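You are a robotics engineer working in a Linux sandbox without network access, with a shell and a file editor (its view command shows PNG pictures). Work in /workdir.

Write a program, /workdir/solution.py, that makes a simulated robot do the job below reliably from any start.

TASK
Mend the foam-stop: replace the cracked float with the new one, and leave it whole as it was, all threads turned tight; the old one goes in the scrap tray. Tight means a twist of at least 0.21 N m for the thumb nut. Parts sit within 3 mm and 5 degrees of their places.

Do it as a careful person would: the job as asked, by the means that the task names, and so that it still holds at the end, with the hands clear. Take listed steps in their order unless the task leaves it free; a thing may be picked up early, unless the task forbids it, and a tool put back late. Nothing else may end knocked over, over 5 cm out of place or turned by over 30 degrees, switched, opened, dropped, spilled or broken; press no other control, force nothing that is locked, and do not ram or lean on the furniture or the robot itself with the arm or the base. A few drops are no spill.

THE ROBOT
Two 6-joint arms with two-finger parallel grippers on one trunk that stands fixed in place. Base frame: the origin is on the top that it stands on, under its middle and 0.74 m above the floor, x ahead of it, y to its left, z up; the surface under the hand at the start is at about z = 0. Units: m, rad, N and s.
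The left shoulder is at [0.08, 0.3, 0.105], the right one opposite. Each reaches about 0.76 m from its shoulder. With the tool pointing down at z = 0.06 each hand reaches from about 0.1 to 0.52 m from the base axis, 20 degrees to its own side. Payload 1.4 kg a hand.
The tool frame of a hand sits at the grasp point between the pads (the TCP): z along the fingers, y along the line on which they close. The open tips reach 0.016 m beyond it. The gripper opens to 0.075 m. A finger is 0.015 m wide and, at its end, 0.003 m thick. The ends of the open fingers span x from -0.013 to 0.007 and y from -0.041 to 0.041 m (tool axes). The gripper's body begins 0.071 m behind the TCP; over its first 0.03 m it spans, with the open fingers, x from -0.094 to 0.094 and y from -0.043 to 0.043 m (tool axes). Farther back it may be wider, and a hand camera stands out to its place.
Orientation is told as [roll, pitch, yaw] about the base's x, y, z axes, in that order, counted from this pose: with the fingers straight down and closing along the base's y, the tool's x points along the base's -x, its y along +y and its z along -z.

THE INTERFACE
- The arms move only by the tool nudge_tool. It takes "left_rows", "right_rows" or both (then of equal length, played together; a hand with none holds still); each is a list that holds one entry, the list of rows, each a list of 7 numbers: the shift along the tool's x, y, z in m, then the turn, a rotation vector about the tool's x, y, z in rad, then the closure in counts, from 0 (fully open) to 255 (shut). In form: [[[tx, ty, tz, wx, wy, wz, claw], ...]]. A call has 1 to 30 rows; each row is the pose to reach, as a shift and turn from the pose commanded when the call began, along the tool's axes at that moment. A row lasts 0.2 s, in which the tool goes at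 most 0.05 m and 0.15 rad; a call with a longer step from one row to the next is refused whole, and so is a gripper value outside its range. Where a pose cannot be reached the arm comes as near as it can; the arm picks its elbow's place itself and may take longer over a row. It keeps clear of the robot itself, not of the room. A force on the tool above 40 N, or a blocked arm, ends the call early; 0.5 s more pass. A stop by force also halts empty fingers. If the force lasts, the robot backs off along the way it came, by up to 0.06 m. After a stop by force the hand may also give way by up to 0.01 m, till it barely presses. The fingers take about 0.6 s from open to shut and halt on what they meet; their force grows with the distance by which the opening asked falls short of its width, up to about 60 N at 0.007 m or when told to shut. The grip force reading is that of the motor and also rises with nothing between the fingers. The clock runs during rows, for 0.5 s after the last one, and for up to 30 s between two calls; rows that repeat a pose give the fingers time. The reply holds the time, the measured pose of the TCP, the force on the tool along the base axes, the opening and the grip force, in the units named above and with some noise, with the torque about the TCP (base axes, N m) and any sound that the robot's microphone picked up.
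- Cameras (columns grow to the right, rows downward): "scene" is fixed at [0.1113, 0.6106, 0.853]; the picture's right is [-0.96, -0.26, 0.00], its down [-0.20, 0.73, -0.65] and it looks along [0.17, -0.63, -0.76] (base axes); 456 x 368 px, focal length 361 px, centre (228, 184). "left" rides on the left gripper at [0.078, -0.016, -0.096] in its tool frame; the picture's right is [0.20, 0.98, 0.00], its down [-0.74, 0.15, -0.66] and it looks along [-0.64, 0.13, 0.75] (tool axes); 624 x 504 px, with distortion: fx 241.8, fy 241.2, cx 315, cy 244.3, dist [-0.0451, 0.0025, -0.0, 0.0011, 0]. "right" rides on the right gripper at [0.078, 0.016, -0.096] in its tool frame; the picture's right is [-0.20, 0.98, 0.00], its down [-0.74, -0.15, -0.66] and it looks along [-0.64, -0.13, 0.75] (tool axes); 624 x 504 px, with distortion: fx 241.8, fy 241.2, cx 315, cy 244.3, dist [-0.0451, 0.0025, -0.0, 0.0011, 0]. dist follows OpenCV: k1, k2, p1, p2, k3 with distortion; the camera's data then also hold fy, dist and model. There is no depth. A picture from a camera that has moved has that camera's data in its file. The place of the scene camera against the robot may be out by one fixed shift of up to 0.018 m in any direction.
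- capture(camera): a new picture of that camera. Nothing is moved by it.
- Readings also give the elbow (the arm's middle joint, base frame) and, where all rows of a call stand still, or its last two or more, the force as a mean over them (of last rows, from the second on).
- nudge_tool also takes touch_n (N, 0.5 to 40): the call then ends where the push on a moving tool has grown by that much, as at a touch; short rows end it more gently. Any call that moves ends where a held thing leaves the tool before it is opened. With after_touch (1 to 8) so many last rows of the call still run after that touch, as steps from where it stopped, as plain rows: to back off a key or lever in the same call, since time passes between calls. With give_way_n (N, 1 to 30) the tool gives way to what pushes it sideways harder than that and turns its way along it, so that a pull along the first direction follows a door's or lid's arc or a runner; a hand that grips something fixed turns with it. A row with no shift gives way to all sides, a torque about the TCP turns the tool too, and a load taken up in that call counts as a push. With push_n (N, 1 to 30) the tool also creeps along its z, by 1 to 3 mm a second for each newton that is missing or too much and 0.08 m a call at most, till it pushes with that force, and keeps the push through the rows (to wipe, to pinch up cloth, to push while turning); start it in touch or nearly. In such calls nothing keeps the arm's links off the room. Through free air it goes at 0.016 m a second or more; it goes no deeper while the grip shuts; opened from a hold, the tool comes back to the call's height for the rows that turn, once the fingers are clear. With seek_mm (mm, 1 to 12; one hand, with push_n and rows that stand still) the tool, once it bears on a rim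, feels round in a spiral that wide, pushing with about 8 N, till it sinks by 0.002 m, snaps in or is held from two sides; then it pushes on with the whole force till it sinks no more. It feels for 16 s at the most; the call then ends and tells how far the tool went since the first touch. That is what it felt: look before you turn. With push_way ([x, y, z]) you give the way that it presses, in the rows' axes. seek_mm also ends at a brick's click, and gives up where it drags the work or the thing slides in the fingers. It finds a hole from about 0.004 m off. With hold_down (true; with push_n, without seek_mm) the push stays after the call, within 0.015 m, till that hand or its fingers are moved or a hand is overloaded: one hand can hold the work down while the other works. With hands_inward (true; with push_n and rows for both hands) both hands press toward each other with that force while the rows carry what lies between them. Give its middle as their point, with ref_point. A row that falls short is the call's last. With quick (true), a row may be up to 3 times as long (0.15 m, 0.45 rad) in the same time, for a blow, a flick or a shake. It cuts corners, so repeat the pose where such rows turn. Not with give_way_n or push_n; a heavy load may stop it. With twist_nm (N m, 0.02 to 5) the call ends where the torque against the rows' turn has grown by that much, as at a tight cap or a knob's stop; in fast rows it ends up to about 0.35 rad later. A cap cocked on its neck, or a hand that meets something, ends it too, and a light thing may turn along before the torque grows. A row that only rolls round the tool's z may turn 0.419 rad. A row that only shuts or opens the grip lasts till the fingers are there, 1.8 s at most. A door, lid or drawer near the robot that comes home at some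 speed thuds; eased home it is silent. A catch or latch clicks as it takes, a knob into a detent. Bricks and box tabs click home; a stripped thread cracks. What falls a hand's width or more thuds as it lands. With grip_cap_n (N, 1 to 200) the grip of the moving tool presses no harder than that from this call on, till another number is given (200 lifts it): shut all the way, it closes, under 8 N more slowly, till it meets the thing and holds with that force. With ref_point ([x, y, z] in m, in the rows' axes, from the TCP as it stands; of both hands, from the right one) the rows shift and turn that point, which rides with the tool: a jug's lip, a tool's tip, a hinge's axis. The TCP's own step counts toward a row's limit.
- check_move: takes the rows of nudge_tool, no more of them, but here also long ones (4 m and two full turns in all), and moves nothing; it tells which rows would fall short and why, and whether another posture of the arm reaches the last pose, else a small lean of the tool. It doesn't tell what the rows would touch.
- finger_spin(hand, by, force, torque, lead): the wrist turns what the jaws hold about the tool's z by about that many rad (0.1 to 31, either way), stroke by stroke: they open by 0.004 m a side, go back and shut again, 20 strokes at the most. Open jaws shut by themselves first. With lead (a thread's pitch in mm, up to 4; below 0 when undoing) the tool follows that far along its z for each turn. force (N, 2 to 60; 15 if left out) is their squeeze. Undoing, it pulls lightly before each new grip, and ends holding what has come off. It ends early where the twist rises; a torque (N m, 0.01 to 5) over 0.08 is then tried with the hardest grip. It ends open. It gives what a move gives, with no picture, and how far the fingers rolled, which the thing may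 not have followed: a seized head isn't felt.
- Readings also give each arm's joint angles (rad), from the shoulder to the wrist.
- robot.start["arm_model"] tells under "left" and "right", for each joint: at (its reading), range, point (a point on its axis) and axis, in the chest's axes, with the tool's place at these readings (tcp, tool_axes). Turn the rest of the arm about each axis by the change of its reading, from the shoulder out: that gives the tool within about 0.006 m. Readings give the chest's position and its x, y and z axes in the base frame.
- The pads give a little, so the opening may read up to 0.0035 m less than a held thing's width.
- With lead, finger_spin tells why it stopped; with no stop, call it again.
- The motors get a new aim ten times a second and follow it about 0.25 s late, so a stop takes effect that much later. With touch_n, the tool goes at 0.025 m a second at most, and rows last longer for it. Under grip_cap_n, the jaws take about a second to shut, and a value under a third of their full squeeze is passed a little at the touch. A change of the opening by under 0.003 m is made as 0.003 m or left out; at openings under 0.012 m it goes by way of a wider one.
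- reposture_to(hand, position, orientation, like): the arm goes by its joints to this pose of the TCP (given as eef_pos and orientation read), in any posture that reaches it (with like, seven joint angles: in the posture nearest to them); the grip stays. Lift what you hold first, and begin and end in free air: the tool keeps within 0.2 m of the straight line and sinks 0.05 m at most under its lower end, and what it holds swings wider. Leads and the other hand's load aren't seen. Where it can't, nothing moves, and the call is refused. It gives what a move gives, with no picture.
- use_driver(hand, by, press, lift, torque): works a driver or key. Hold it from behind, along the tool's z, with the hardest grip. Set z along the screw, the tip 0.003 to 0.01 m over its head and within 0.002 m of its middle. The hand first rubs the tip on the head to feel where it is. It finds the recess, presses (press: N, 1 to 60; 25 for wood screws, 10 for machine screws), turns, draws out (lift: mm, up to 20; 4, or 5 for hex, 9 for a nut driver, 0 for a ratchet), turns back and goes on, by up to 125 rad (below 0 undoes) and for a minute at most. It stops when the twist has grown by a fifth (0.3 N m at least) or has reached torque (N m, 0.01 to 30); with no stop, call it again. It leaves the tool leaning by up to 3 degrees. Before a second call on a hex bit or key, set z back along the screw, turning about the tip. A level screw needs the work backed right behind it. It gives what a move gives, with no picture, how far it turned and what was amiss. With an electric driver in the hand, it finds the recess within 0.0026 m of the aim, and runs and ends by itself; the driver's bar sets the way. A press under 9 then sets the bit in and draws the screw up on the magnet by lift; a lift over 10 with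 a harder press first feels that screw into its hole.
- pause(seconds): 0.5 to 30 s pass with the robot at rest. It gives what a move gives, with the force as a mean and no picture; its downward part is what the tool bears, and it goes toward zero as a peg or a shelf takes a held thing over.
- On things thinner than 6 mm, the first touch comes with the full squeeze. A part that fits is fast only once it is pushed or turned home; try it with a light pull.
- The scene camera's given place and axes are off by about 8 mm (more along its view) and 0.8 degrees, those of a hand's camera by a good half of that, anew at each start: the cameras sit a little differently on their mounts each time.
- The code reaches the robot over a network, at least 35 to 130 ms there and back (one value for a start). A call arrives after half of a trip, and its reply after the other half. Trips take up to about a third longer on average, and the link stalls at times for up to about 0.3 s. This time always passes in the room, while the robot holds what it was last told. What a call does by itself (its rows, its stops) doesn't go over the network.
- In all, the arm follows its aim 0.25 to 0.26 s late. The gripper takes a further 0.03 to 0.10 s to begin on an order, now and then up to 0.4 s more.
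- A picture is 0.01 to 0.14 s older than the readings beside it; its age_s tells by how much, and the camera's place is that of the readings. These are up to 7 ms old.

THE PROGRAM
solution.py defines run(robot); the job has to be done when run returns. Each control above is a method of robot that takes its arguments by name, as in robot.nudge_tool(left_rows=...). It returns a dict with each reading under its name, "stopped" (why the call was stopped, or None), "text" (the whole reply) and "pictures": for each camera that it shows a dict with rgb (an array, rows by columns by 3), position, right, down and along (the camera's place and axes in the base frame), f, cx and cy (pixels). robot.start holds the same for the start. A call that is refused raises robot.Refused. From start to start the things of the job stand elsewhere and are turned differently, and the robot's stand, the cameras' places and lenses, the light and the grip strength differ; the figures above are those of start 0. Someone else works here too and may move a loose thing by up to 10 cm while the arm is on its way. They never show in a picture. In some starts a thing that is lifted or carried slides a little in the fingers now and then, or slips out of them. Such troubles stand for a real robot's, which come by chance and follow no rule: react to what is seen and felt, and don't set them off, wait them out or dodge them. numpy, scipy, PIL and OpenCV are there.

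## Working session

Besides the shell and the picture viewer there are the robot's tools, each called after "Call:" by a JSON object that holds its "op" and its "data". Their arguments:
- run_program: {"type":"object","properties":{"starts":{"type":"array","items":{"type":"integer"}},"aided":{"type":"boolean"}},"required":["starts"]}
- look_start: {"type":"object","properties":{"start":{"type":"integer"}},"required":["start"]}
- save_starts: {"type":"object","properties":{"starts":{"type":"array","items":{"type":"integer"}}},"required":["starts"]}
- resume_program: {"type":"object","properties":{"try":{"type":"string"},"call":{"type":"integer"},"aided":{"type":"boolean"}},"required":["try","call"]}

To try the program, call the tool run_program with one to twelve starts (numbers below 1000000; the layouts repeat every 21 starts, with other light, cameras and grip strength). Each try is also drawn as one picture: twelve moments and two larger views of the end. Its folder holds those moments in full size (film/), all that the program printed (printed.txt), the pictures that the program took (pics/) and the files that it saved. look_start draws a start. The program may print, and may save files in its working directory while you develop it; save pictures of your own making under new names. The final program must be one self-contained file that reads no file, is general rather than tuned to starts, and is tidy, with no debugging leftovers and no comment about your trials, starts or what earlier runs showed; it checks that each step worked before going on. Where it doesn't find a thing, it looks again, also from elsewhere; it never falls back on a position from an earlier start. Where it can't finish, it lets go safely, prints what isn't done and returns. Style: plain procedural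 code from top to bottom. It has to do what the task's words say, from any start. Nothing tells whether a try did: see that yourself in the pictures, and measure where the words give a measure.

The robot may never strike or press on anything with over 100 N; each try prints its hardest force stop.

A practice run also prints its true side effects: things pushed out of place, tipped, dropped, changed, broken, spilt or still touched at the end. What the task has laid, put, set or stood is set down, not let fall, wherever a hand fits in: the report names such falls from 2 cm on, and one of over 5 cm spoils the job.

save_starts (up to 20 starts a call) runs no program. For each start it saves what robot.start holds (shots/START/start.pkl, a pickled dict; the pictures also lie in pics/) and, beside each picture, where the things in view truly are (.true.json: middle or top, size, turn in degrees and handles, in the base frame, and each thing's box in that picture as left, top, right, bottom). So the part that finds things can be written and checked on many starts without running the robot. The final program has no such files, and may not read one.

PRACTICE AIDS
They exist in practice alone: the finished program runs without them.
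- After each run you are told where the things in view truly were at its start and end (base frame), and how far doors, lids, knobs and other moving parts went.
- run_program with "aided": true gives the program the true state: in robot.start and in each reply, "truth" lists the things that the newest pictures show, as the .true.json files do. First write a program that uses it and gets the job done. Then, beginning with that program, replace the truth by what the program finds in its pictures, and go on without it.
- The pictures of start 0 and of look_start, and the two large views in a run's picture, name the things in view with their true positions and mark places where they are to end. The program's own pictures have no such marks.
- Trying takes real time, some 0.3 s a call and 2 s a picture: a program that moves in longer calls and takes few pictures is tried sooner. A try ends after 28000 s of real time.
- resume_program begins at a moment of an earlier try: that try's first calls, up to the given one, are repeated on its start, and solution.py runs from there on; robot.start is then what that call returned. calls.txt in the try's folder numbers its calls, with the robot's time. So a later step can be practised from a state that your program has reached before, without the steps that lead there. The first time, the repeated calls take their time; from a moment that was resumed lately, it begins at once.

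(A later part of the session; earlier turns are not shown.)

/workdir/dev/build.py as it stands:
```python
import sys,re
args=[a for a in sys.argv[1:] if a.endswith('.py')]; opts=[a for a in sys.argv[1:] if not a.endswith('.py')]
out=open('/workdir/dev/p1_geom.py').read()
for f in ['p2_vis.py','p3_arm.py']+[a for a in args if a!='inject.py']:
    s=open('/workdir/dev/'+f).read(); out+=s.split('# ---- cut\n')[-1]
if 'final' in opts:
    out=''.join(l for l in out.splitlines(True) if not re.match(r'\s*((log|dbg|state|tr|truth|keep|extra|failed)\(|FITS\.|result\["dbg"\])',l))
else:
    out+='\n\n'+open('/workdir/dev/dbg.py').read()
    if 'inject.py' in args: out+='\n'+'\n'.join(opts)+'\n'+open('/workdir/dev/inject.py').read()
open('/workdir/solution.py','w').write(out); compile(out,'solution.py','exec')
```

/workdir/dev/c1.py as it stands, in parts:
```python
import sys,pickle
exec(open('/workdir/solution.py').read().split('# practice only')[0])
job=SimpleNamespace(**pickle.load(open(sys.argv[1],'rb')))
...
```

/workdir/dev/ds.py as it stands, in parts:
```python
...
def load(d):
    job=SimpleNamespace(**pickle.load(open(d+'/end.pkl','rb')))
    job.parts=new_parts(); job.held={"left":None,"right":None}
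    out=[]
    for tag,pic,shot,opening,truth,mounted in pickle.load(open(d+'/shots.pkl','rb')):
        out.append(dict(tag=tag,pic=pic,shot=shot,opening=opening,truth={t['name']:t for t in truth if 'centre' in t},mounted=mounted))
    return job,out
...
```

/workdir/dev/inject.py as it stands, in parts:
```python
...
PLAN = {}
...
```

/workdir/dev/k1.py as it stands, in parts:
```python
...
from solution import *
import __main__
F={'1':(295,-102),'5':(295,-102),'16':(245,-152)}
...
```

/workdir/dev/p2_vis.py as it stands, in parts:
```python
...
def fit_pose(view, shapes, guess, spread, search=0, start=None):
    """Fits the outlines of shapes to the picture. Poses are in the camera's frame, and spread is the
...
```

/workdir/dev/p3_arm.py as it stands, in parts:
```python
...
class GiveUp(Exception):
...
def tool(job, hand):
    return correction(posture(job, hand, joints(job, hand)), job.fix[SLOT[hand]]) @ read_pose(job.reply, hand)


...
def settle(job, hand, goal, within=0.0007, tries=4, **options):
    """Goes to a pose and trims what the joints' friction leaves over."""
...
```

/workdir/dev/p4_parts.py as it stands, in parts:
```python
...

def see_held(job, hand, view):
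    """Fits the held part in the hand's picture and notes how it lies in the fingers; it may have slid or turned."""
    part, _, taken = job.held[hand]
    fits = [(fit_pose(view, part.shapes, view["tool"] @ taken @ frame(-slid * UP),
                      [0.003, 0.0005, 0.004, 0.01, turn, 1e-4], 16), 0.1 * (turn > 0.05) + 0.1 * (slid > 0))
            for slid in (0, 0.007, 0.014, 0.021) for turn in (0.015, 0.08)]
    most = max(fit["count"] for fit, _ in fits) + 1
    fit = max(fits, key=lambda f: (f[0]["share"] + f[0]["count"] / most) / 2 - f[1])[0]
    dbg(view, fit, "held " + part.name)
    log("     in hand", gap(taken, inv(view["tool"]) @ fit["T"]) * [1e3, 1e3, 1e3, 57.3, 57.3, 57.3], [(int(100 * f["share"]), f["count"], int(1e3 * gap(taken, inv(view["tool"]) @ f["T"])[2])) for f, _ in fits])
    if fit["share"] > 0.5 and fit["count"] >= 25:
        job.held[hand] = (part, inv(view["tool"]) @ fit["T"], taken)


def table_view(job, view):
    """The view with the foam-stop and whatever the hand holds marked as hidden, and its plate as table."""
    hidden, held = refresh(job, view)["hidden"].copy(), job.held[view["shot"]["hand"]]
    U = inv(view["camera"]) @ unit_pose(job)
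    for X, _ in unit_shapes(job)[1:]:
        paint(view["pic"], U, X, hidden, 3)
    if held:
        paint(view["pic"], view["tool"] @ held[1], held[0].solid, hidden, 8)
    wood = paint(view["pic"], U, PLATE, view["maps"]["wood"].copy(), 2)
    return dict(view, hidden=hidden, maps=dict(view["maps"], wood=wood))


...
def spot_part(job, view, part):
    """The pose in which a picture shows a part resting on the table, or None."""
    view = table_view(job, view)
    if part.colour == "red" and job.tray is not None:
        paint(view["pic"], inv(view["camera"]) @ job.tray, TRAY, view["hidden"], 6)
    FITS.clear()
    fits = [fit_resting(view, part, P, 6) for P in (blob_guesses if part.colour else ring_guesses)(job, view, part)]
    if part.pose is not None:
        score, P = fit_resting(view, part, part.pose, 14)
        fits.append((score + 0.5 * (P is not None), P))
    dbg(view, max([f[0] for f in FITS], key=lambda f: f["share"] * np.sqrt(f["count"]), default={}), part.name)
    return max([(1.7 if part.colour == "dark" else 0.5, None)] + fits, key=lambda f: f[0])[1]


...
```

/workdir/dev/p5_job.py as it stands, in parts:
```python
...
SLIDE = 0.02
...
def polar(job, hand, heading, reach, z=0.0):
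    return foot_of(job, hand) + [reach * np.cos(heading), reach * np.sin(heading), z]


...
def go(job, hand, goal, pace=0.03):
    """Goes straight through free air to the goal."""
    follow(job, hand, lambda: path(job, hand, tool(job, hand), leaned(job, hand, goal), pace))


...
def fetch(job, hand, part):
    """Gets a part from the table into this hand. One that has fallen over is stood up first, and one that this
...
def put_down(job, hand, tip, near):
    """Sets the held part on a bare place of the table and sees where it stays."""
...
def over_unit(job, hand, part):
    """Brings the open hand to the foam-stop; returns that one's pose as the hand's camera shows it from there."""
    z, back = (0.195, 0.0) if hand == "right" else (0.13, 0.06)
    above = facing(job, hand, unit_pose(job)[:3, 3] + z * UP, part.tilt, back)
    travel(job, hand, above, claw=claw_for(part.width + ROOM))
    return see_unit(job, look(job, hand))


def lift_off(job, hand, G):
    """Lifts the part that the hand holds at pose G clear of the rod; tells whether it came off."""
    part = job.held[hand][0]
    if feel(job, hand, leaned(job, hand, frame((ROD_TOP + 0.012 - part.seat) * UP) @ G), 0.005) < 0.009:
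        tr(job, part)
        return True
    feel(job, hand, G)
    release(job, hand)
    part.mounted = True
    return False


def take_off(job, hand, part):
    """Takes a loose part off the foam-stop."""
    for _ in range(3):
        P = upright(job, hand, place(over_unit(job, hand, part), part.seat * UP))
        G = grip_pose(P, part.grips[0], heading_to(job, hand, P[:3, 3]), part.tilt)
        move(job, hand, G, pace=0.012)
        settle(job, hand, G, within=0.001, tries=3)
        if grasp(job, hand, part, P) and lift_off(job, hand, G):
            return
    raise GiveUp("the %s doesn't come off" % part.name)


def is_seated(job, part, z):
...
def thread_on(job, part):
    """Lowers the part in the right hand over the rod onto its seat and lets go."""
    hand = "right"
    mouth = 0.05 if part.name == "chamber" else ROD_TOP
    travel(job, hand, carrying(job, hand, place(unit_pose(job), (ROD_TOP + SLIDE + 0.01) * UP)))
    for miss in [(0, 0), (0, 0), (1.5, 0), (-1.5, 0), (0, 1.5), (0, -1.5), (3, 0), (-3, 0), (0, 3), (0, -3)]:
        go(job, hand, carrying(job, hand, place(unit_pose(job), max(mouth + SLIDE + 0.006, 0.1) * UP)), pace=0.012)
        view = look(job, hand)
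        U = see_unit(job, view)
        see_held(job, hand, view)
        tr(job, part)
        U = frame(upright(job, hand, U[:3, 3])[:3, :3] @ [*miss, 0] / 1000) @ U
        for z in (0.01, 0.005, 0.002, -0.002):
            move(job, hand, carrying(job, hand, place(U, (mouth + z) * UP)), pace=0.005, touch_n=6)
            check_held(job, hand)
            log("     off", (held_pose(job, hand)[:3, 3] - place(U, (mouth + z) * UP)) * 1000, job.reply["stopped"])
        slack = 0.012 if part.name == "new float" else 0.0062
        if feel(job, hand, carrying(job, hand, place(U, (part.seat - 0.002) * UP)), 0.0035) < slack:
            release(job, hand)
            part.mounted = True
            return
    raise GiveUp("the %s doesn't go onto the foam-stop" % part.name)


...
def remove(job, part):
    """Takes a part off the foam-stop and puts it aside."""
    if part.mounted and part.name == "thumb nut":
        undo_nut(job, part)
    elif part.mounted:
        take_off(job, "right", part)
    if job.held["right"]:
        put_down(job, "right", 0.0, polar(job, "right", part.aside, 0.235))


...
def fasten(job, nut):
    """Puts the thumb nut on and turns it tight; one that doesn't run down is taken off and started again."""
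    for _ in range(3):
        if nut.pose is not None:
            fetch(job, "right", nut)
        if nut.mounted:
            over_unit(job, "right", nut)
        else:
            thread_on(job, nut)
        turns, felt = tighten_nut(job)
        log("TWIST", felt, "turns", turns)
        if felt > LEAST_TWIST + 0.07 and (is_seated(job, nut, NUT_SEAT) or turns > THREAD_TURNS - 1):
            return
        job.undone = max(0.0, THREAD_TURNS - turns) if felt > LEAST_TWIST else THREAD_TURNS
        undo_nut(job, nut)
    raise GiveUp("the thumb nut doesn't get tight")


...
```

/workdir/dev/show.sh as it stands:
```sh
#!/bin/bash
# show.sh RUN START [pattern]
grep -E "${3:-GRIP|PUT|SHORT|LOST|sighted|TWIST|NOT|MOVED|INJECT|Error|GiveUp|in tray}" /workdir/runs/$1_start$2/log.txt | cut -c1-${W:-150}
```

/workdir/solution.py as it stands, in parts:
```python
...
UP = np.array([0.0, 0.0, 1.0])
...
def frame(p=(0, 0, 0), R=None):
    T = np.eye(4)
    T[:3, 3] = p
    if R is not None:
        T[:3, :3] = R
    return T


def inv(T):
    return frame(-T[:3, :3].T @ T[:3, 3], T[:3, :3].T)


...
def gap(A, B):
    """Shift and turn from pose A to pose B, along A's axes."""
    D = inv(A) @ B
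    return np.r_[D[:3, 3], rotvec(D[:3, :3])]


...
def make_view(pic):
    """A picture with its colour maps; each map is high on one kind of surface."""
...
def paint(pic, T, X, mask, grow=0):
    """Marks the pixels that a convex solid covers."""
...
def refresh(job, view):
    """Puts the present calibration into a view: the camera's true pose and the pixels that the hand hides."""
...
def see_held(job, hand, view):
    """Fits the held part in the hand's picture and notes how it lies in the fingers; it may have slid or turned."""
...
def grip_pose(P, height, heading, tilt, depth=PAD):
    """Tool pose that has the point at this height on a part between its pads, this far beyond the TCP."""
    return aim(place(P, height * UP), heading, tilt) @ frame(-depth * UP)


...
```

```bash
cd /workdir/dev; cat > t4.py <<'E'
import sys,pickle,glob,json,os
exec(open('/workdir/solution.py').read().split('# practice only')[0])
from PIL import Image
dbg=lambda *a:None
LOG=[]
log=lambda *a:LOG.append(a)
def view_of(job,f,opening):
    pic=json.load(open(f[:-4]+'.json')); pic['rgb']=np.array(Image.open(f).convert('RGB'))
    v=make_view(pic); shot=[s[0] for s in job.sightings if s[0]['hand']=='right'][-1]
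    v['shot']=shot; v['opening']=opening
    return refresh(job,v)
def test(job,f,part,offs):
    v=view_of(job,f,part.width); G=inv(grip_pose(np.eye(4),part.grips[0],0,part.tilt)); out=[]
    paint(v["pic"], v["tool"] @ G, part.solid, v["hidden"].copy(), 4)
    for o in offs:
        t=G@frame(o*UP); job.held['right']=(part,t,t); see_held(job,'right',v)
        out.append(gap(G,job.held['right'][1])[[0,2,4]]*[1e3,1e3,57.3])
    return np.array(out)
if __name__=='__main__':
    job=SimpleNamespace(**pickle.load(open('../runs/022_start6/refit_chamber.pkl','rb')))
    print(test(job,'../runs/023_start6/pics/203_right.png',job.parts[2],[0])); print(LOG[-1])
    for run in sorted(glob.glob('../runs/02[12]_*')):
        pk=glob.glob(run+'/refit_new_float.pkl')
        if not pk: continue
        job=SimpleNamespace(**pickle.load(open(pk[0],'rb')))
        fs=sorted(glob.glob(run+'/pics/*right.png')); th=np.array([np.array(Image.open(f).convert('RGB').resize((62,50)),float) for f in fs])
        for h in sorted(glob.glob(run+'/d*held*')):
            t=np.array(Image.open(h).resize((62,50)),float); d=np.abs(th-t).mean((1,2,3)); name=h.split('held_')[1][:-4].replace('_',' ')
            part=[p for p in job.parts if p.name==name][0]
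            if d.min()>3: print(h,'no pic',d.min()); continue
            r=test(job,fs[d.argmin()],part,[0,0.005,0.01,0.015,0.02])
            print(run[8:],name.ljust(10),' | '.join('%4.1f %5.1f %4.1f'%tuple(x) for x in r))
E
OMP_NUM_THREADS=1 python3 t4.py
```

```text
[[0. 0. 0.]]
('     in hand', array([ -0.92,   0.13, -24.73,  -0.2 ,  -0.27,  -0.  ]), [(6, 4, 2), (5, 3, 1), (20, 14, -12), (19, 13, -11), (12, 8, -17), (34, 23, -17), (33, 23, -24), (34, 23, -22)])
021_start0 new float   0.3   2.1 -0.1 |  0.4   2.1 -0.1 |  0.4   2.2 -0.1 |  0.3   2.2 -0.1 |  0.3   2.2 -0.1
021_start0 chamber     2.0  -0.3 -0.3 |  1.4   0.6 -0.6 |  0.9   1.6 -0.9 |  2.5  -1.2  0.1 |  1.3   0.8 -0.7
021_start0 cover      -0.5   1.2 -0.1 | -0.6   1.3 -0.1 | -0.7   1.4 -0.0 | -0.6   1.3 -0.1 | -0.8   1.5 -0.0
021_start0 thumb nut  -1.1   2.6  0.1 | -1.5   3.0  0.3 | -1.7   3.2  0.4 | -2.0   3.5  0.4 | -1.9   3.4  0.4
021_start11 new float  -0.7   2.1 -0.1 | -0.8   2.2 -0.1 | -0.9   2.3 -0.2 | -0.9   2.3 -0.2 | -0.9   2.3 -0.2
021_start11 chamber     0.6  -0.4 -0.2 |  0.3   0.2 -0.5 |  1.2  -1.9  0.5 |  0.2   0.6 -0.7 |  0.3   0.4 -0.6
021_start11 cover       0.2   1.3  0.1 |  0.1   1.3  0.2 |  0.1   1.3  0.2 |  0.2   1.3  0.1 |  0.0   1.4  0.2
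021_start11 thumb nut   0.0   3.0  0.0 | -0.2   3.2  0.1 | -0.7   3.6  0.2 | -2.2   4.7  3.2 | -0.2   3.2  0.2
021_start16 new float   0.3   0.3  0.3 |  0.2   0.4  0.2 |  0.2   0.4  0.2 |  0.3   0.3  0.3 |  0.1   0.5  0.2
021_start16 chamber     1.5   0.2 -0.2 |  1.2   0.8 -0.5 |  1.3   0.6 -0.3 |  1.4   0.3 -0.2 |  1.1   1.0 -0.5
021_start16 cover      -1.3   1.2 -0.5 | -1.4   1.3 -0.5 | -1.5   1.4 -0.4 | -1.4   1.3 -0.4 | -1.4   1.3 -0.5
021_start16 thumb nut   0.2   1.8  0.2 | -0.1   2.1  0.2 | -0.3   2.2  0.3 | -0.1   2.1  0.3 | -0.4   2.3  0.3
021_start4 new float  -0.3   0.7  0.1 | -0.4   0.8  0.0 | -0.5   0.9 -0.0 | -0.6   0.9 -0.1 | -0.4   0.8  0.0
021_start4 chamber     0.7   0.1 -0.1 |  0.4   0.8 -0.4 |  0.1   1.4 -0.7 | -0.2   2.1 -1.1 |  0.7   0.0 -0.1
021_start4 cover       0.0   1.4  0.2 | -0.1   1.5  0.2 | -0.2   1.5  0.3 | -0.1   1.5  0.3 | -0.2   1.6  0.3
021_start4 thumb nut  -1.4   4.1  0.1 | -1.7   4.6  0.1 | -2.1   4.9  0.0 | -2.2   5.1  0.0 | -2.2   5.0  0.0
022_start1 new float  -0.0   2.0 -0.2 | -0.1   2.0 -0.3 | -0.2   2.1 -0.3 | -0.1   2.0 -0.3 | -0.1   2.0 -0.3
022_start1 cover       1.1   1.9  0.1 |  1.1   2.0  0.1 |  0.9   2.1  0.2 |  0.8   2.2  0.3 |  0.8   2.1  0.3
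022_start1 thumb nut   0.4   2.7  0.1 | -0.8   3.5  2.1 |  0.0   3.0  0.3 | -0.1   3.2  0.4 | -1.5   4.2  2.8
022_start2 new float   2.2   1.1  0.1 |  2.2   1.1  0.1 |  2.1   1.1  0.0 |  2.0   1.2 -0.0 |  2.1   1.2 -0.0
022_start2 chamber     1.7  -0.6 -0.3 | -0.8   2.7  0.0 | -2.4   5.0  0.0 | -4.0   7.4  0.0 |  1.8  -0.8 -0.3
022_start2 cover      -1.8  -0.5 -0.2 | -2.1  -0.2 -0.2 | -2.3   0.1 -0.1 | -1.6  -0.7 -0.3 | -1.7  -0.6 -0.2
022_start2 thumb nut   1.3   1.9  0.2 |  1.0   2.2  0.3 |  0.9   2.4  0.4 |  0.7   2.5  0.5 |  0.4   2.8  0.7
022_start3 new float   0.0   2.4  0.2 | -0.0   2.5  0.1 | -0.1   2.5  0.1 | -0.1   2.6  0.0 | -0.1   2.5  0.1
022_start3 chamber    -2.4   0.6 -0.1 | -3.6   2.3 -0.2 | -4.6   3.9 -0.3 | -2.6   0.9 -0.2 | -2.3   0.4 -0.1
022_start3 cover      -2.3  -0.4 -0.1 | -2.4  -0.2 -0.1 | -2.9   0.3 -0.1 | -2.2  -0.4 -0.2 | -2.3  -0.4 -0.1
022_start3 thumb nut  -1.5   2.4  0.1 | -1.7   2.6  0.2 | -1.8   2.7  0.3 | -1.9   2.8  0.3 | -2.1   3.0  0.4
022_start5 new float   0.7   0.2 -0.1 |  0.7   0.2 -0.2 |  0.6   0.2 -0.2 |  0.7   0.2 -0.3 |  0.7   0.2 -0.1
022_start5 chamber     2.0  -1.0 -0.5 |  1.6   0.0 -0.8 |  2.5  -1.8 -0.1 |  2.7  -2.2  0.0 |  2.2  -1.2 -0.4
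022_start5 cover       0.5  -1.2  0.7 |  0.4  -1.1  0.7 |  0.4  -1.0  0.6 |  0.5  -1.1  0.7 |  0.3  -0.9  0.7
022_start6 new float  -1.3   3.8 -0.0 | -1.4   3.8 -0.0 | -1.5   3.9 -0.1 | -1.5   3.9 -0.1 | -1.5   3.9 -0.1
022_start6 chamber     0.5   1.2 -0.0 | -0.1   2.0 -0.4 | -1.1   3.4 -0.7 | -4.9  10.9 -4.9 | -1.4   3.9 -0.9
022_start6 cover       5.3  -0.4 -0.1 |  5.1  -0.2  0.0 |  4.9  -0.1  0.2 |  4.5   0.1  0.4 |  5.3  -0.3 -0.1
022_start6 thumb nut  -2.6   2.8 -0.1 | -3.0   3.1 -0.1 | -3.4   3.5  0.1 | -3.7   3.8  0.1 | -3.6   3.8  0.1
```

```bash
cd /workdir/runs; python3 - <<'E'
from PIL import Image
a=Image.open('023_start6/pics/203_right.png').resize((1248,1008),Image.BICUBIC).crop((300,150,950,800))
import glob
b=Image.open(sorted(glob.glob('022_start6/d*held_chamber.jpg'))[0]).crop((300,150,950,800))
im=Image.new('RGB',(1300,650)); im.paste(a,(0,0)); im.paste(b,(650,0)); im.save('/tmp/v.png')
E
```

```text
(no output)
```

View /tmp/v.png

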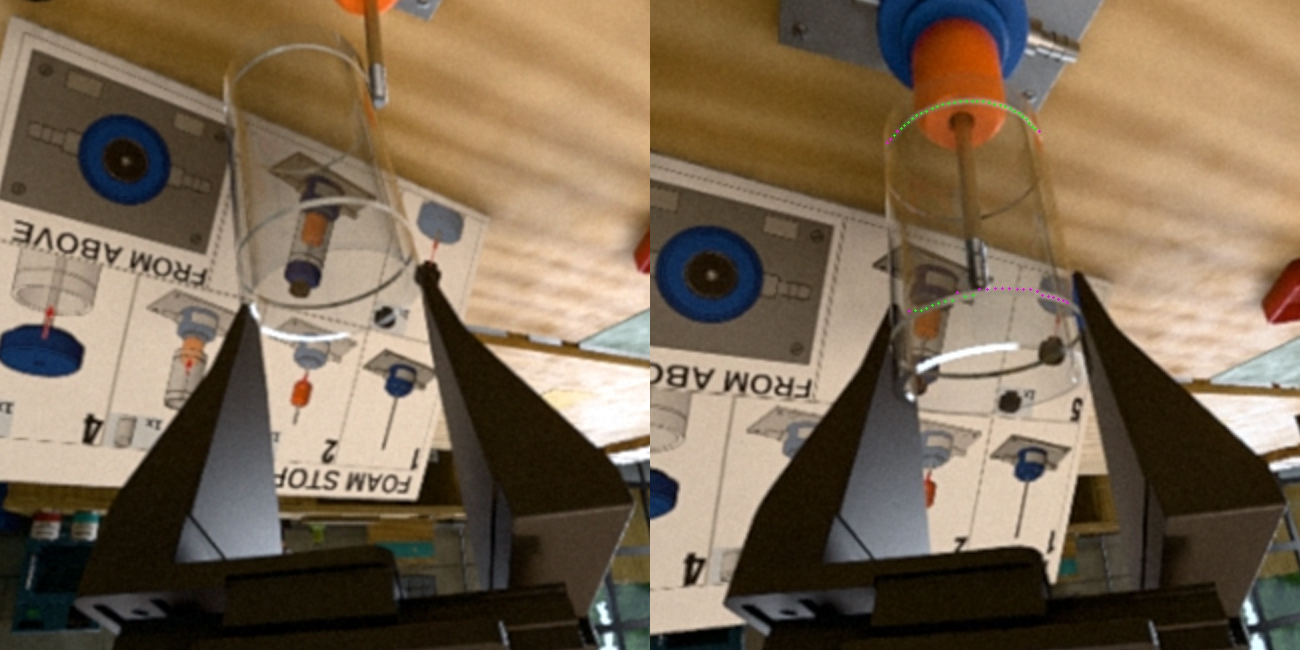

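```bash
cd /workdir/dev; cat > ed.py <<'E'
def sub(s, a, b, n=1):
    assert s.count(a) == n, (a, s.count(a))
    return s.replace(a, b)
def between(s, a, b, new):
    i = s.index(a); j = s.index(b, i + 1)
    return s[:i] + new + s[j:]
E
python3 - <<'E'
from ed import *
s = open('p4_parts.py').read()
s = between(s, 'def see_held(job', 'def table_view(', '''def see_held(job, hand, view):
    """Fits the held part in the hand's picture and notes how it lies in the fingers; it may have slid or turned."""
    part, _, taken = job.held[hand]
    P, fits = view["tool"] @ taken, []
    for slid, turn in product((0, 0.006, 0.012, 0.018, 0.024), (0.015, 0.08)):
        fit = fit_pose(view, part.shapes, P @ frame(-slid * UP), [0.003, 0.0005, 0.004, 0.01, turn, 1e-4], 16)
        fits.append((fit, 0.1 * (turn > 0.05) + 0.04 * (slid > 0) + min(0.1, 4000 * gap(P, fit["T"])[0] ** 2)))
    most = max(fit["count"] for fit, _ in fits) + 1
    fit = max(fits, key=lambda f: (f[0]["share"] + f[0]["count"] / most) / 2 - f[1])[0]
    dbg(view, fit, "held " + part.name)
    log("     in hand", gap(P, fit["T"]) * [1e3, 1e3, 1e3, 57.3, 57.3, 57.3], round(fit["share"], 2), fit["count"])
    if fit["share"] > 0.45 and fit["count"] >= 25:
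        job.held[hand] = (part, inv(view["tool"]) @ fit["T"], taken)


''')
open('p4_parts.py', 'w').write(s)
s = open('p5_job.py').read()
s = sub(s, '''"""Lowers the part in the right hand over the rod onto its seat and lets go."""''', '''"""Lowers the part in the right hand over the rod onto its seat and lets go; tells whether it went on."""''')
s = sub(s, "[(0, 0), (0, 0), (1.5, 0), (-1.5, 0), (0, 1.5), (0, -1.5), (3, 0), (-3, 0), (0, 3), (0, -3)]", "[(0, 0), (0, 0), (2, 0), (-2, 0), (0, 2), (0, -2)]")
s = sub(s, '''            part.mounted = True
            return
    raise GiveUp("the %s doesn't go onto the foam-stop" % part.name)
''', '''            part.mounted = True
            return True
    return False


def put_on(job, part):
    """Gets a part onto the foam-stop; one that doesn't go on is put down and taken anew."""
    for _ in range(3):
        if part.pose is not None:
            fetch(job, "right", part)
        if part.mounted or thread_on(job, part):
            return
        log("NOT ON")
        put_down(job, "right", 0.0, polar(job, "right", part.aside, 0.235))
    raise GiveUp("the %s doesn't go onto the foam-stop" % part.name)
''')
s = sub(s, '''    if part.pose is not None:
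        fetch(job, "right", part)
    if not part.mounted:
        thread_on(job, part)
    for _ in range(2):
''', '''    put_on(job, part)
    for _ in range(2):
''')
s = sub(s, '''        take_off(job, "right", part)
        thread_on(job, part)
''', '''        take_off(job, "right", part)
        put_on(job, part)
''')
s = sub(s, '''        if nut.pose is not None:
            fetch(job, "right", nut)
        if nut.mounted:
            over_unit(job, "right", nut)
        else:
            thread_on(job, nut)
''', '''        if nut.mounted:
            over_unit(job, "right", nut)
        put_on(job, nut)
''')
open('p5_job.py', 'w').write(s)
E
python3 build.py p4_parts.py p5_job.py; OMP_NUM_THREADS=1 python3 t4.py | grep -E "chamber|in hand|start[01] "
```

```text
('     in hand', array([ -0.32,   0.11, -25.57,  -0.17,  -0.08,  -0.  ]), np.float64(0.34), 23)
021_start0 new float   0.3   2.1 -0.1 |  0.4   2.1 -0.1 |  0.4   2.2 -0.1 |  0.3   2.2 -0.1 |  0.3   2.1 -0.1
021_start0 chamber     2.0  -0.3 -0.3 |  1.4   0.6 -0.6 |  2.7  -1.5  0.3 |  2.8  -1.7  0.3 |  2.3  -0.9  0.0
021_start0 cover      -0.5   1.2 -0.1 | -0.6   1.3 -0.1 | -0.7   1.4 -0.0 | -0.6   1.3 -0.1 | -0.5   1.2 -0.1
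021_start0 thumb nut  -1.1   2.6  0.1 | -1.5   3.0  0.3 | -1.7   3.2  0.4 | -2.0   3.5  0.4 | -1.9   3.3  0.4
021_start11 chamber     0.6  -0.4 -0.2 |  0.3   0.2 -0.5 |  1.4  -2.4  0.7 |  1.1  -1.6  0.4 |  0.2   0.6 -0.7
021_start16 chamber     1.5   0.2 -0.2 |  1.2   0.8 -0.5 |  1.2   0.7 -0.4 |  1.3   0.6 -0.3 |  1.4   0.5 -0.3
021_start4 chamber     0.7   0.1 -0.1 |  0.4   0.8 -0.4 |  0.1   1.4 -0.7 | -0.2   2.1 -1.1 |  0.9  -0.3  0.1
022_start1 new float  -0.0   2.0 -0.2 | -0.1   2.0 -0.3 | -0.2   2.1 -0.3 |  0.0   1.9 -0.2 | -0.0   1.9 -0.2
022_start1 cover       1.1   1.9  0.1 |  1.1   2.0  0.1 |  0.9   2.1  0.2 |  0.8   2.2  0.3 |  0.8   2.2  0.3
022_start1 thumb nut   0.4   2.7  0.1 | -0.8   3.5  2.1 |  0.0   3.0  0.3 | -0.1   3.2  0.4 | -0.1   3.2  0.4
022_start2 chamber     1.7  -0.6 -0.3 | -0.8   2.7  0.0 |  1.9  -1.0 -0.2 |  2.0  -1.1 -0.1 |  1.6  -0.3 -0.5
022_start3 chamber    -2.4   0.6 -0.1 | -2.3   0.4 -0.1 | -2.3   0.3 -0.0 | -2.2   0.2  0.0 | -2.1  -0.0  0.1
022_start5 chamber     2.7  -2.2  0.0 |  1.6   0.0 -0.8 |  2.3  -1.4 -0.3 |  2.4  -1.6 -0.2 |  2.5  -1.8 -0.1
022_start6 chamber     0.5   1.2 -0.0 | -0.1   2.0 -0.4 | -1.1   3.4 -0.7 |  0.2   1.6 -0.2 |  0.3   1.4 -0.2
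```

```bash
cd /workdir/dev; cat >> inject.py <<'E'


# practice only: grips a part higher than the program believes, as if it had slid
plain_grasp = grasp
def grasp(job, hand, part, P):
    if PLAN["rng"].random() < SLIDES and P[2, 2] > 0.9:
        s = PLAN["rng"].uniform(0.5, 1) * {"chamber": 0.02, "cover": 0.011, "thumb nut": 0.009}.get(part.name, 0.015)
        log("INJECT SLIDE", part.name, s)
        settle(job, hand, frame(s * UP) @ tool(job, hand), within=0.001, tries=3)
        P = frame(s * UP) @ P
    return plain_grasp(job, hand, part, P)
E
sed -i 's/in tray}/in tray|in hand}/' show.sh
python3 build.py p4_parts.py p5_job.py inject.py SEED=1 'WHO=["thumb nut","cover","chamber","old float","new float"]' HOWMANY=2 MINZ=0.1 MINR=0.0 SLIDES=0.2
```

```text
(no output)
```

Call:
{"op": "run_program", "data": {"starts": [5,7,8,9,10,12,13,14], "aided": true}}

```text
start 5: the program ran to its end; ended at 633 s after 368 calls; force stops 0; side effects: none; picture: runs/024_start5/film.png
truly, at the start (base frame, m): new float middle [0.282, -0.24, 0.02], turned 80.0 degrees; clear chamber middle [0.295, -0.102, 0.087], turned -90.0 degrees; chamber cover middle [0.295, -0.102, 0.136], turned -90.0 degrees; thumb nut middle [0.295, -0.102, 0.158], turned -90.0 degrees; cracked float middle [0.295, -0.102, 0.07], turned -90.0 degrees; scrap tray top [0.431, 0.332, 0.004], turned -93.0 degrees; scrap tray middle [0.431, 0.332, 0.015], turned -93.0 degrees; leaflet middle [0.573, -0.162, 0.133], turned -82.0 degrees; cup of pale blue paint middle [0.155, 0.178, 0.045], turned -78.0 degrees
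truly, at the end (base frame, m): new float middle [0.295, -0.101, 0.07], turned 120.0 degrees; clear chamber middle [0.295, -0.102, 0.087], turned -89.0 degrees; chamber cover middle [0.295, -0.102, 0.136], turned -93.0 degrees; thumb nut middle [0.295, -0.102, 0.158], turned -47.0 degrees; cracked float middle [0.434, 0.334, 0.024], turned -26.0 degrees; scrap tray top [0.431, 0.332, 0.004], turned -93.0 degrees; scrap tray middle [0.431, 0.332, 0.015], turned -93.0 degrees; cup of pale blue paint middle [0.155, 0.178, 0.045], turned -78.0 degrees; leaflet middle [0.573, -0.162, 0.133], turned -82.0 degrees
The new float is in, the thumb nut is tight and the old float is in the scrap tray.

start 7: the program ran to its end; ended at 634 s after 401 calls; force stops 0; side effects: none; picture: runs/024_start7/film.png
truly, at the start (base frame, m): new float middle [0.163, -0.421, 0.02], turned -44.0 degrees; clear chamber middle [0.295, -0.152, 0.087], turned -90.0 degrees; chamber cover middle [0.295, -0.152, 0.136], turned -90.0 degrees; thumb nut middle [0.295, -0.152, 0.158], turned -90.0 degrees; scrap tray top [0.427, 0.248, 0.004], turned -110.0 degrees; scrap tray middle [0.427, 0.248, 0.015], turned -110.0 degrees; leaflet middle [0.561, -0.25, 0.133], turned -74.0 degrees; cup of pale blue paint middle [0.155, 0.128, 0.045], turned -78.0 degrees
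truly, at the end (base frame, m): new float middle [0.296, -0.152, 0.07], turned 71.0 degrees; clear chamber middle [0.296, -0.152, 0.087], turned -87.0 degrees; chamber cover middle [0.295, -0.152, 0.136], turned -57.0 degrees; thumb nut middle [0.295, -0.152, 0.158], turned -73.0 degrees; cracked float middle [0.428, 0.249, 0.024], turned -36.0 degrees; scrap tray top [0.427, 0.248, 0.004], turned -110.0 degrees; scrap tray middle [0.427, 0.248, 0.015], turned -110.0 degrees; cup of pale blue paint middle [0.155, 0.128, 0.045], turned -78.0 degrees; leaflet middle [0.561, -0.25, 0.133], turned -74.0 degrees
The new float is in, the thumb nut is tight and the old float is in the scrap tray.

start 8: the program ran to its end; ended at 541 s after 329 calls; force stops 0; side effects: none; picture: runs/024_start8/film.png
truly, at the start (base frame, m): new float middle [0.234, -0.341, 0.02], turned -135.0 degrees; clear chamber middle [0.295, -0.152, 0.087], turned -90.0 degrees; chamber cover middle [0.295, -0.152, 0.136], turned -90.0 degrees; thumb nut middle [0.295, -0.152, 0.158], turned -90.0 degrees; cracked float middle [0.295, -0.152, 0.07], turned -90.0 degrees; scrap tray top [0.417, 0.241, 0.004], turned -61.0 degrees; scrap tray middle [0.417, 0.241, 0.015], turned -61.0 degrees; leaflet middle [0.498, -0.121, 0.133], turned -75.0 degrees; cup of pale blue paint middle [0.155, 0.128, 0.045], turned -78.0 degrees
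truly, at the end (base frame, m): new float middle [0.295, -0.152, 0.07], turned -65.0 degrees; clear chamber middle [0.296, -0.152, 0.087], turned -1.0 degrees; chamber cover middle [0.295, -0.152, 0.136], turned -90.0 degrees; thumb nut middle [0.295, -0.152, 0.158], turned -84.0 degrees; cracked float middle [0.431, 0.244, 0.024], turned -36.0 degrees; scrap tray top [0.418, 0.241, 0.004], turned -61.0 degrees; scrap tray middle [0.418, 0.241, 0.015], turned -61.0 degrees; cup of pale blue paint middle [0.155, 0.128, 0.045], turned -78.0 degrees; leaflet middle [0.498, -0.121, 0.133], turned -75.0 degrees
The new float is in, the thumb nut is tight and the old float is in the scrap tray.

start 9: the program ran to its end; ended at 486 s after 301 calls; force stops 0; side effects: none; picture: runs/024_start9/film.png
truly, at the start (base frame, m): new float middle [0.219, -0.28, 0.02], turned -73.0 degrees; clear chamber middle [0.295, -0.152, 0.087], turned -90.0 degrees; chamber cover middle [0.295, -0.152, 0.136], turned -90.0 degrees; thumb nut middle [0.295, -0.152, 0.158], turned -90.0 degrees; cracked float middle [0.295, -0.152, 0.07], turned -90.0 degrees; scrap tray top [0.338, 0.245, 0.004], turned -70.0 degrees; scrap tray middle [0.338, 0.245, 0.015], turned -70.0 degrees; cup of pale blue paint middle [0.155, 0.128, 0.045], turned -78.0 degrees; leaflet middle [0.564, -0.004, 0.133], turned -90.0 degrees
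truly, at the end (base frame, m): new float middle [0.295, -0.152, 0.07], turned -28.0 degrees; clear chamber middle [0.295, -0.153, 0.087], turned -90.0 degrees; chamber cover middle [0.295, -0.152, 0.136], turned -86.0 degrees; thumb nut middle [0.295, -0.152, 0.158], turned -74.0 degrees; cracked float middle [0.342, 0.245, 0.024], turned -40.0 degrees; scrap tray top [0.338, 0.245, 0.004], turned -70.0 degrees; scrap tray middle [0.338, 0.245, 0.015], turned -70.0 degrees; cup of pale blue paint middle [0.155, 0.128, 0.045], turned -78.0 degrees; leaflet middle [0.564, -0.004, 0.133], turned -90.0 degrees
The new float is in, the thumb nut is tight and the old float is in the scrap tray.

start 10: the program ran to its end; ended at 730 s after 463 calls; force stops 0; side effects: none; picture: runs/024_start10/film.png
truly, at the start (base frame, m): new float middle [0.307, -0.311, 0.02], turned 169.0 degrees; clear chamber middle [0.245, -0.152, 0.087], turned -90.0 degrees; chamber cover middle [0.245, -0.152, 0.136], turned -90.0 degrees; thumb nut middle [0.245, -0.152, 0.158], turned -90.0 degrees; cracked float middle [0.245, -0.152, 0.07], turned -90.0 degrees; scrap tray top [0.36, 0.306, 0.004], turned -54.0 degrees; scrap tray middle [0.36, 0.306, 0.015], turned -54.0 degrees; leaflet middle [0.53, -0.052, 0.133], turned -94.0 degrees; cup of pale blue paint middle [0.105, 0.128, 0.045], turned -78.0 degrees
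truly, at the end (base frame, m): new float middle [0.245, -0.152, 0.07], turned -179.0 degrees; clear chamber middle [0.246, -0.152, 0.087], turned -85.0 degrees; chamber cover middle [0.246, -0.152, 0.136], turned -106.0 degrees; thumb nut middle [0.245, -0.152, 0.158], turned -48.0 degrees; cracked float middle [0.365, 0.31, 0.024], turned -11.0 degrees; scrap tray top [0.36, 0.306, 0.004], turned -54.0 degrees; scrap tray middle [0.36, 0.306, 0.015], turned -54.0 degrees; cup of pale blue paint middle [0.105, 0.128, 0.045], turned -78.0 degrees; leaflet middle [0.535, -0.052, 0.133], turned -93.0 degrees
The new float is in, the thumb nut is tight and the old float is in the scrap tray.

start 12: the program ran to its end; ended at 493 s after 262 calls; force stops 0; side effects: none; picture: runs/024_start12/film.png
truly, at the start (base frame, m): new float middle [0.183, -0.192, 0.02], turned 146.0 degrees; clear chamber middle [0.295, -0.152, 0.087], turned -90.0 degrees; chamber cover middle [0.295, -0.152, 0.136], turned -90.0 degrees; thumb nut middle [0.295, -0.152, 0.158], turned -90.0 degrees; cracked float middle [0.295, -0.152, 0.07], turned -90.0 degrees; scrap tray top [0.366, 0.28, 0.004], turned -82.0 degrees; scrap tray middle [0.366, 0.28, 0.015], turned -82.0 degrees; leaflet middle [0.54, -0.194, 0.133], turned -94.0 degrees; cup of pale blue paint middle [0.155, 0.128, 0.045], turned -78.0 degrees
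truly, at the end (base frame, m): new float middle [0.294, -0.152, 0.07], turned 167.0 degrees; clear chamber middle [0.144, -0.303, 0.026], turned -144.0 degrees; chamber cover middle [0.26, -0.429, 0.012], turned -156.0 degrees; thumb nut middle [0.313, -0.56, 0.01], turned 22.0 degrees; cracked float middle [0.373, 0.282, 0.024], turned -31.0 degrees; scrap tray top [0.366, 0.28, 0.004], turned -82.0 degrees; scrap tray middle [0.366, 0.28, 0.015], turned -82.0 degrees; cup of pale blue paint middle [0.155, 0.128, 0.045], turned -78.0 degrees; leaflet middle [0.54, -0.194, 0.133], turned -94.0 degrees
Stopped: the chamber doesn't come off.
Not done: refit the chamber, refit the cover, fasten the thumb nut.

start 13: the program ran to its end; ended at 437 s after 291 calls; force stops 0; side effects: none; picture: runs/024_start13/film.png
truly, at the start (base frame, m): new float middle [0.19, -0.186, 0.02], turned 128.0 degrees; clear chamber middle [0.295, -0.152, 0.087], turned -90.0 degrees; chamber cover middle [0.295, -0.152, 0.136], turned -90.0 degrees; thumb nut middle [0.295, -0.152, 0.158], turned -90.0 degrees; cracked float middle [0.295, -0.152, 0.07], turned -90.0 degrees; scrap tray top [0.353, 0.297, 0.004], turned -88.0 degrees; leaflet middle [0.491, -0.242, 0.133], turned -101.0 degrees; scrap tray middle [0.353, 0.297, 0.015], turned -88.0 degrees; cup of pale blue paint middle [0.155, 0.128, 0.045], turned -78.0 degrees
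truly, at the end (base frame, m): new float middle [0.295, -0.152, 0.07], turned 149.0 degrees; clear chamber middle [0.295, -0.152, 0.087], turned -85.0 degrees; chamber cover middle [0.294, -0.152, 0.137], turned -170.0 degrees; thumb nut middle [0.288, -0.134, 0.163], turned 155.0 degrees; cracked float middle [0.359, 0.296, 0.024], turned -28.0 degrees; scrap tray top [0.353, 0.297, 0.004], turned -88.0 degrees; scrap tray middle [0.353, 0.297, 0.015], turned -88.0 degrees; cup of pale blue paint middle [0.155, 0.128, 0.045], turned -78.0 degrees; leaflet middle [0.491, -0.242, 0.133], turned -101.0 degrees
Stopped: the thumb nut isn't between the fingers.
Not done: fasten the thumb nut.

start 14: the program ran to its end; ended at 505 s after 307 calls; force stops 0; side effects: none; picture: runs/024_start14/film.png
truly, at the start (base frame, m): new float middle [0.35, -0.215, 0.02], turned -96.0 degrees; clear chamber middle [0.295, -0.102, 0.087], turned -90.0 degrees; chamber cover middle [0.295, -0.102, 0.136], turned -90.0 degrees; thumb nut middle [0.295, -0.102, 0.158], turned -90.0 degrees; cracked float middle [0.295, -0.102, 0.07], turned -90.0 degrees; scrap tray top [0.36, 0.342, 0.004], turned -60.0 degrees; scrap tray middle [0.36, 0.342, 0.015], turned -60.0 degrees; cup of pale blue paint middle [0.155, 0.178, 0.045], turned -78.0 degrees; leaflet middle [0.612, -0.028, 0.133], turned -90.0 degrees
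truly, at the end (base frame, m): new float middle [0.294, -0.103, 0.07], turned -43.0 degrees; clear chamber middle [0.295, -0.103, 0.087], turned -87.0 degrees; chamber cover middle [0.295, -0.102, 0.136], turned -89.0 degrees; thumb nut middle [0.295, -0.102, 0.158], turned -134.0 degrees; cracked float middle [0.367, 0.344, 0.024], turned -22.0 degrees; scrap tray top [0.36, 0.342, 0.004], turned -60.0 degrees; scrap tray middle [0.36, 0.342, 0.015], turned -60.0 degrees; cup of pale blue paint middle [0.155, 0.178, 0.045], turned -78.0 degrees
The new float is in, the thumb nut is tight and the old float is in the scrap tray.
```

```bash
cd /workdir/dev; P="GRIP|PUT|SHORT|LOST|TWIST|NOT|MOVED|INJECT [DS]|Error|GiveUp|in hand"; for s in 5 7 8 9 10 14; do echo == $s; W=110 ./show.sh 024 $s "$P" | grep -v -E "cost 0\.[0-9]" ;  done
```

```text
== 5
t=152 PUT thumb nut [ 188.19 -497.29    0.  ] z [-0.02 -0.05 -1.  ]
INJECT DROP thumb nut [ 333.82 -175.37  157.53]
t=158 LOST thumb nut right [ 333.35 -192.65  114.83] tilt 3.6 y_z -3.4 open 0.0 grip 44.0 F [-0.1, 0.3, -0.2] 
t=182 PUT cover [ 257.29 -428.19    0.  ] z [ 0.22 -0.14 -0.96]
t=212 PUT chamber [ 372.95 -420.25    0.  ] z [ 0.4  -0.15 -0.91]
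INJECT DROP new float [ 301.88 -128.31  198.62]
t=279 LOST new float right [ 285.84 -212.66   95.04] tilt 30.1 y_z 0.1 open 0.0 grip 43.8 F [-1.0, -0.6, -1.0]
     in hand [ 0.78  0.86 -0.17 -0.38 -0.13 -0.  ] 0.75 62
     in hand [ 1.84 -0.66 -2.17 -0.19 -0.53  0.  ] 0.68 42
t=362 LOST cover right [ 320.83 -319.16   59.58] tilt 14.8 y_z 0.6 open 0.0386 grip 0.1 F [-0.9, 0.3, 0.0] M [
     in hand [ 0.38  0.19 -1.11 -0.2   0.28 -0.  ] 0.72 74
t=397 GRIP right thumb nut cost 3.6 z [ 0.74 -0.06 -0.67] at [ 430.68 -331.48   19.03] after -1.57079632679489
t=418 PUT thumb nut [ 199.08 -514.06    0.  ] z [-0.56 -0.37 -0.74]
t=431 GRIP right thumb nut cost 4.0 z [ 0.53  0.36 -0.77] at [ 185.91 -521.53   23.26] after 0.0
t=467 PUT thumb nut [ 199.08 -514.06    0.  ] z [ 0.41 -0.64 -0.65]
     in hand [ 1.28 -0.03 -0.83 -0.06  0.26  0.  ] 0.89 51
TWIST 0.389569483016821 turns 6.11430776391244
== 7
t=209 PUT thumb nut [ 198.78 -513.86    0.  ] z [ 0.   -0.02 -1.  ]
INJECT SLIDE cover 0.007464961390464054
t=237 PUT cover [ 263.42 -417.5     0.  ] z [ 0.23 -0.13 -0.96]
t=265 PUT chamber [ 294.58 -312.3     0.  ] z [ 0.42 -0.02 -0.91]
INJECT DROP old float [365.14 -56.65 161.05]
t=302 LOST old float left [384.7   -2.32 176.43] tilt 44.5 y_z -0.0 open 0.0 grip 18.8 F [-0.7, 1.0, -0.1] M [
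t=323 GRIP left old float cost 6.2 z [ 0.11 -0.13 -0.98] at [361.82 -48.74  33.92] after None
INJECT SLIDE new float 0.011762919156304527
     in hand [-0.01  0.26 -8.6  -0.18 -0.51 -0.  ] 0.72 67
INJECT DROP chamber [ 293.3  -145.76  193.19]
t=401 LOST chamber right [ 295.42 -150.93  269.71] tilt 24.7 y_z 0.2 open 0.0 grip 39.3 F [-0.6, -0.1, -0.2] M
     in hand [-0.35  0.31  1.61 -0.18  0.01  0.  ] 0.51 53
NOT SEATED
INJECT SLIDE cover 0.007342571240387111
     in hand [-0.81 -0.05 -6.43  0.02 -0.01 -0.  ] 0.49 56
INJECT SLIDE thumb nut 0.005398353347931605
     in hand [-2.62  0.45 -2.02 -0.18 -0.06  0.  ] 0.59 37
     in hand [-2.52  0.4  -1.73 -0.16 -0.08 -0.  ] 0.57 36
     in hand [-2.34  0.46 -2.06 -0.2  -0.04 -0.  ] 0.56 35
     in hand [-2.65  0.52 -1.87 -0.21 -0.07  0.  ] 0.56 35
TWIST 0.3801146855812076 turns 6.120591537810233
== 8
t=149 PUT thumb nut [ 187.99 -497.19    0.  ] z [-0.   -0.02 -1.  ]
INJECT SLIDE cover 0.006259268154121352
t=180 PUT cover [ 273.86 -438.98    0.  ] z [ 0.22 -0.14 -0.97]
t=209 PUT chamber [ 333.49 -328.85    0.  ] z [ 0.42 -0.04 -0.91]
INJECT DROP chamber [ 328.87 -229.19  173.61]
t=216 LOST chamber right [ 327.33 -234.22  187.54] tilt 25.2 y_z 0.3 open 0.0 grip 33.7 F [0.3, 0.5, 0.3] M [0
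INJECT SLIDE old float 0.014092502442100628
     in hand [ 0.16  0.35  1.14 -0.19 -0.15  0.  ] 0.74 58
t=301 GRIP right chamber cost 3.8 z [-0.18  0.67 -0.72] at [ 353.68 -324.18   30.1 ] after 0.0
t=315 PUT chamber [ 313.6  -326.75    0.  ] z [ 0.72 -0.07 -0.69]
     in hand [ 0.58 -0.62 -1.49  0.2  -0.43 -0.  ] 0.8 48
INJECT SLIDE cover 0.009005590767257208
     in hand [-0.07  0.29 -8.75 -0.37  0.19  0.  ] 0.9 98
     in hand [-0.38 -0.08  0.23 -0.03  0.24 -0.  ] 0.7 37
TWIST 0.4318264809885503 turns 6.011672085383074
== 9
t=148 PUT thumb nut [ 187.89 -497.09    0.  ] z [-0. -0. -1.]
t=175 PUT cover [ 263.42 -417.5     0.  ] z [ 0.22 -0.13 -0.97]
t=204 PUT chamber [ 313.5  -326.65    0.  ] z [ 0.42 -0.05 -0.91]
INJECT DROP new float [ 294.63 -153.72  190.42]
t=272 LOST new float right [ 293.84 -152.07  224.93] tilt 29.8 y_z -0.4 open 0.0 grip 0.1 F [0.7, -1.3, -0.1] 
     in hand [ 1.27  0.15 -1.37 -0.44 -0.2  -0.  ] 0.84 49
     in hand [-0.06  0.42  0.32 -0.49  0.26  0.  ] 0.9 101
     in hand [-0.91  0.3   1.93 -0.2   2.21  0.  ] 0.92 58
TWIST 0.4076928147330564 turns 6.130254143084119
== 10
t=150 PUT thumb nut [ 187.99 -497.09    0.  ] z [-0.   -0.02 -1.  ]
INJECT DROP thumb nut [ 279.49 -200.81  192.07]
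t=156 LOST thumb nut right [ 276.45 -213.97  186.43] tilt 3.0 y_z -2.9 open 0.0 grip 15.7 F [1.1, 0.6, 0.2] M 
t=181 PUT cover [ 257.09 -427.99    0.  ] z [ 0.22 -0.15 -0.96]
INJECT SLIDE chamber 0.010654397870835771
t=207 LOST chamber right [ 242.25 -153.36  186.91] tilt 25.2 y_z -0.2 open 0.0382 grip 0.2 F [0.4, -0.5, 0.4] 
t=225 PUT chamber [ 359.58 -397.34    0.  ] z [ 0.4  -0.13 -0.91]
INJECT SLIDE new float 0.011450653492707385
INJECT DROP new float [ 286.34 -213.21  137.15]
t=294 LOST new float right [ 271.66 -197.55  227.13] tilt 30.3 y_z -0.3 open 0.0 grip 0.2 F [0.3, 0.9, -0.9] M
t=301 GRIP right new float cost 3.2 z [ 0.31  0.39 -0.87] at [ 284.   -213.19   35.33] after None
     in hand [ 0.81  0.02  4.71 -0.11  0.15 -0.  ] 0.72 53
     in hand [ 1.38 -0.42 -1.89 -0.06 -0.46  0.  ] 0.62 37
t=374 LOST cover right [ 294.09 -320.29   60.07] tilt 14.8 y_z 0.1 open 0.0181 grip 0.2 F [-0.3, -0.4, 1.1] M 
     in hand [ 0.34  0.08 -1.06 -0.08  0.13  0.  ] 0.57 61
t=408 GRIP right thumb nut cost 7.3 z [ 0.17 -0.   -0.98] at [ 400.25 -249.28   20.52] after -1.57079632679489
t=418 GRIP right thumb nut cost 9.6 z [ 0.64  0.01 -0.77] at [ 396.14 -248.28   19.43] after -1.57079632679489
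t=422 MOVED leaflet [0.53, -0.052, 0.133] [0.535, -0.052, 0.133]
t=428 PUT thumb nut [ 198.88 -513.86    0.  ] z [ 0.54  0.35 -0.77]
t=441 GRIP right thumb nut cost 4.0 z [ 0.52  0.38 -0.77] at [ 190.97 -520.05   23.26] after 0.0
t=478 PUT thumb nut [ 198.88 -513.86    0.  ] z [ 0.41 -0.64 -0.65]
INJECT SLIDE thumb nut 0.00727860470250626
t=504 LOST thumb nut right [ 252.91 -471.23   61.14] tilt 9.3 y_z -0.3 open 0.0 grip 16.3 F [1.2, -0.8, 0.3] M
t=513 GRIP right thumb nut cost 3.7 z [ 0.29 -0.69 -0.67] at [ 182.94 -456.05   19.03] after -1.57079632679489
t=524 PUT thumb nut [ 198.88 -513.86    0.  ] z [ 0.56  0.37 -0.74]
t=555 GRIP right thumb nut cost 4.0 z [-0.53 -0.36 -0.77] at [ 211.88 -509.86   23.26] after 0.0
t=567 PUT thumb nut [ 198.88 -513.86    0.  ] z [ 0.42 -0.64 -0.64]
     in hand [-0.36  0.34 -0.49 -0.1   0.09 -0.  ] 0.69 38
TWIST 0.4013737784262738 turns 6.116695290621632
== 14
t=142 PUT thumb nut [ 187.99 -496.89    0.  ] z [-0.01 -0.03 -1.  ]
t=170 PUT cover [ 263.52 -417.3     0.  ] z [ 0.23 -0.13 -0.97]
INJECT SLIDE chamber 0.012540386916218655
t=201 PUT chamber [ 313.6  -326.45    0.  ] z [ 0.42 -0.04 -0.91]
     in hand [-0.66  0.34  0.84 -0.23 -0.25  0.  ] 0.75 62
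     in hand [ 0.4  -0.16 -1.13 -0.49 -0.12  0.  ] 0.73 43
     in hand [-0.05  0.18  0.73 -0.28  0.12 -0.  ] 0.87 96
     in hand [-0.3  -0.    1.31 -0.05  0.41  0.  ] 0.83 50
TWIST 0.4570182358101052 turns 6.122834165717457
```

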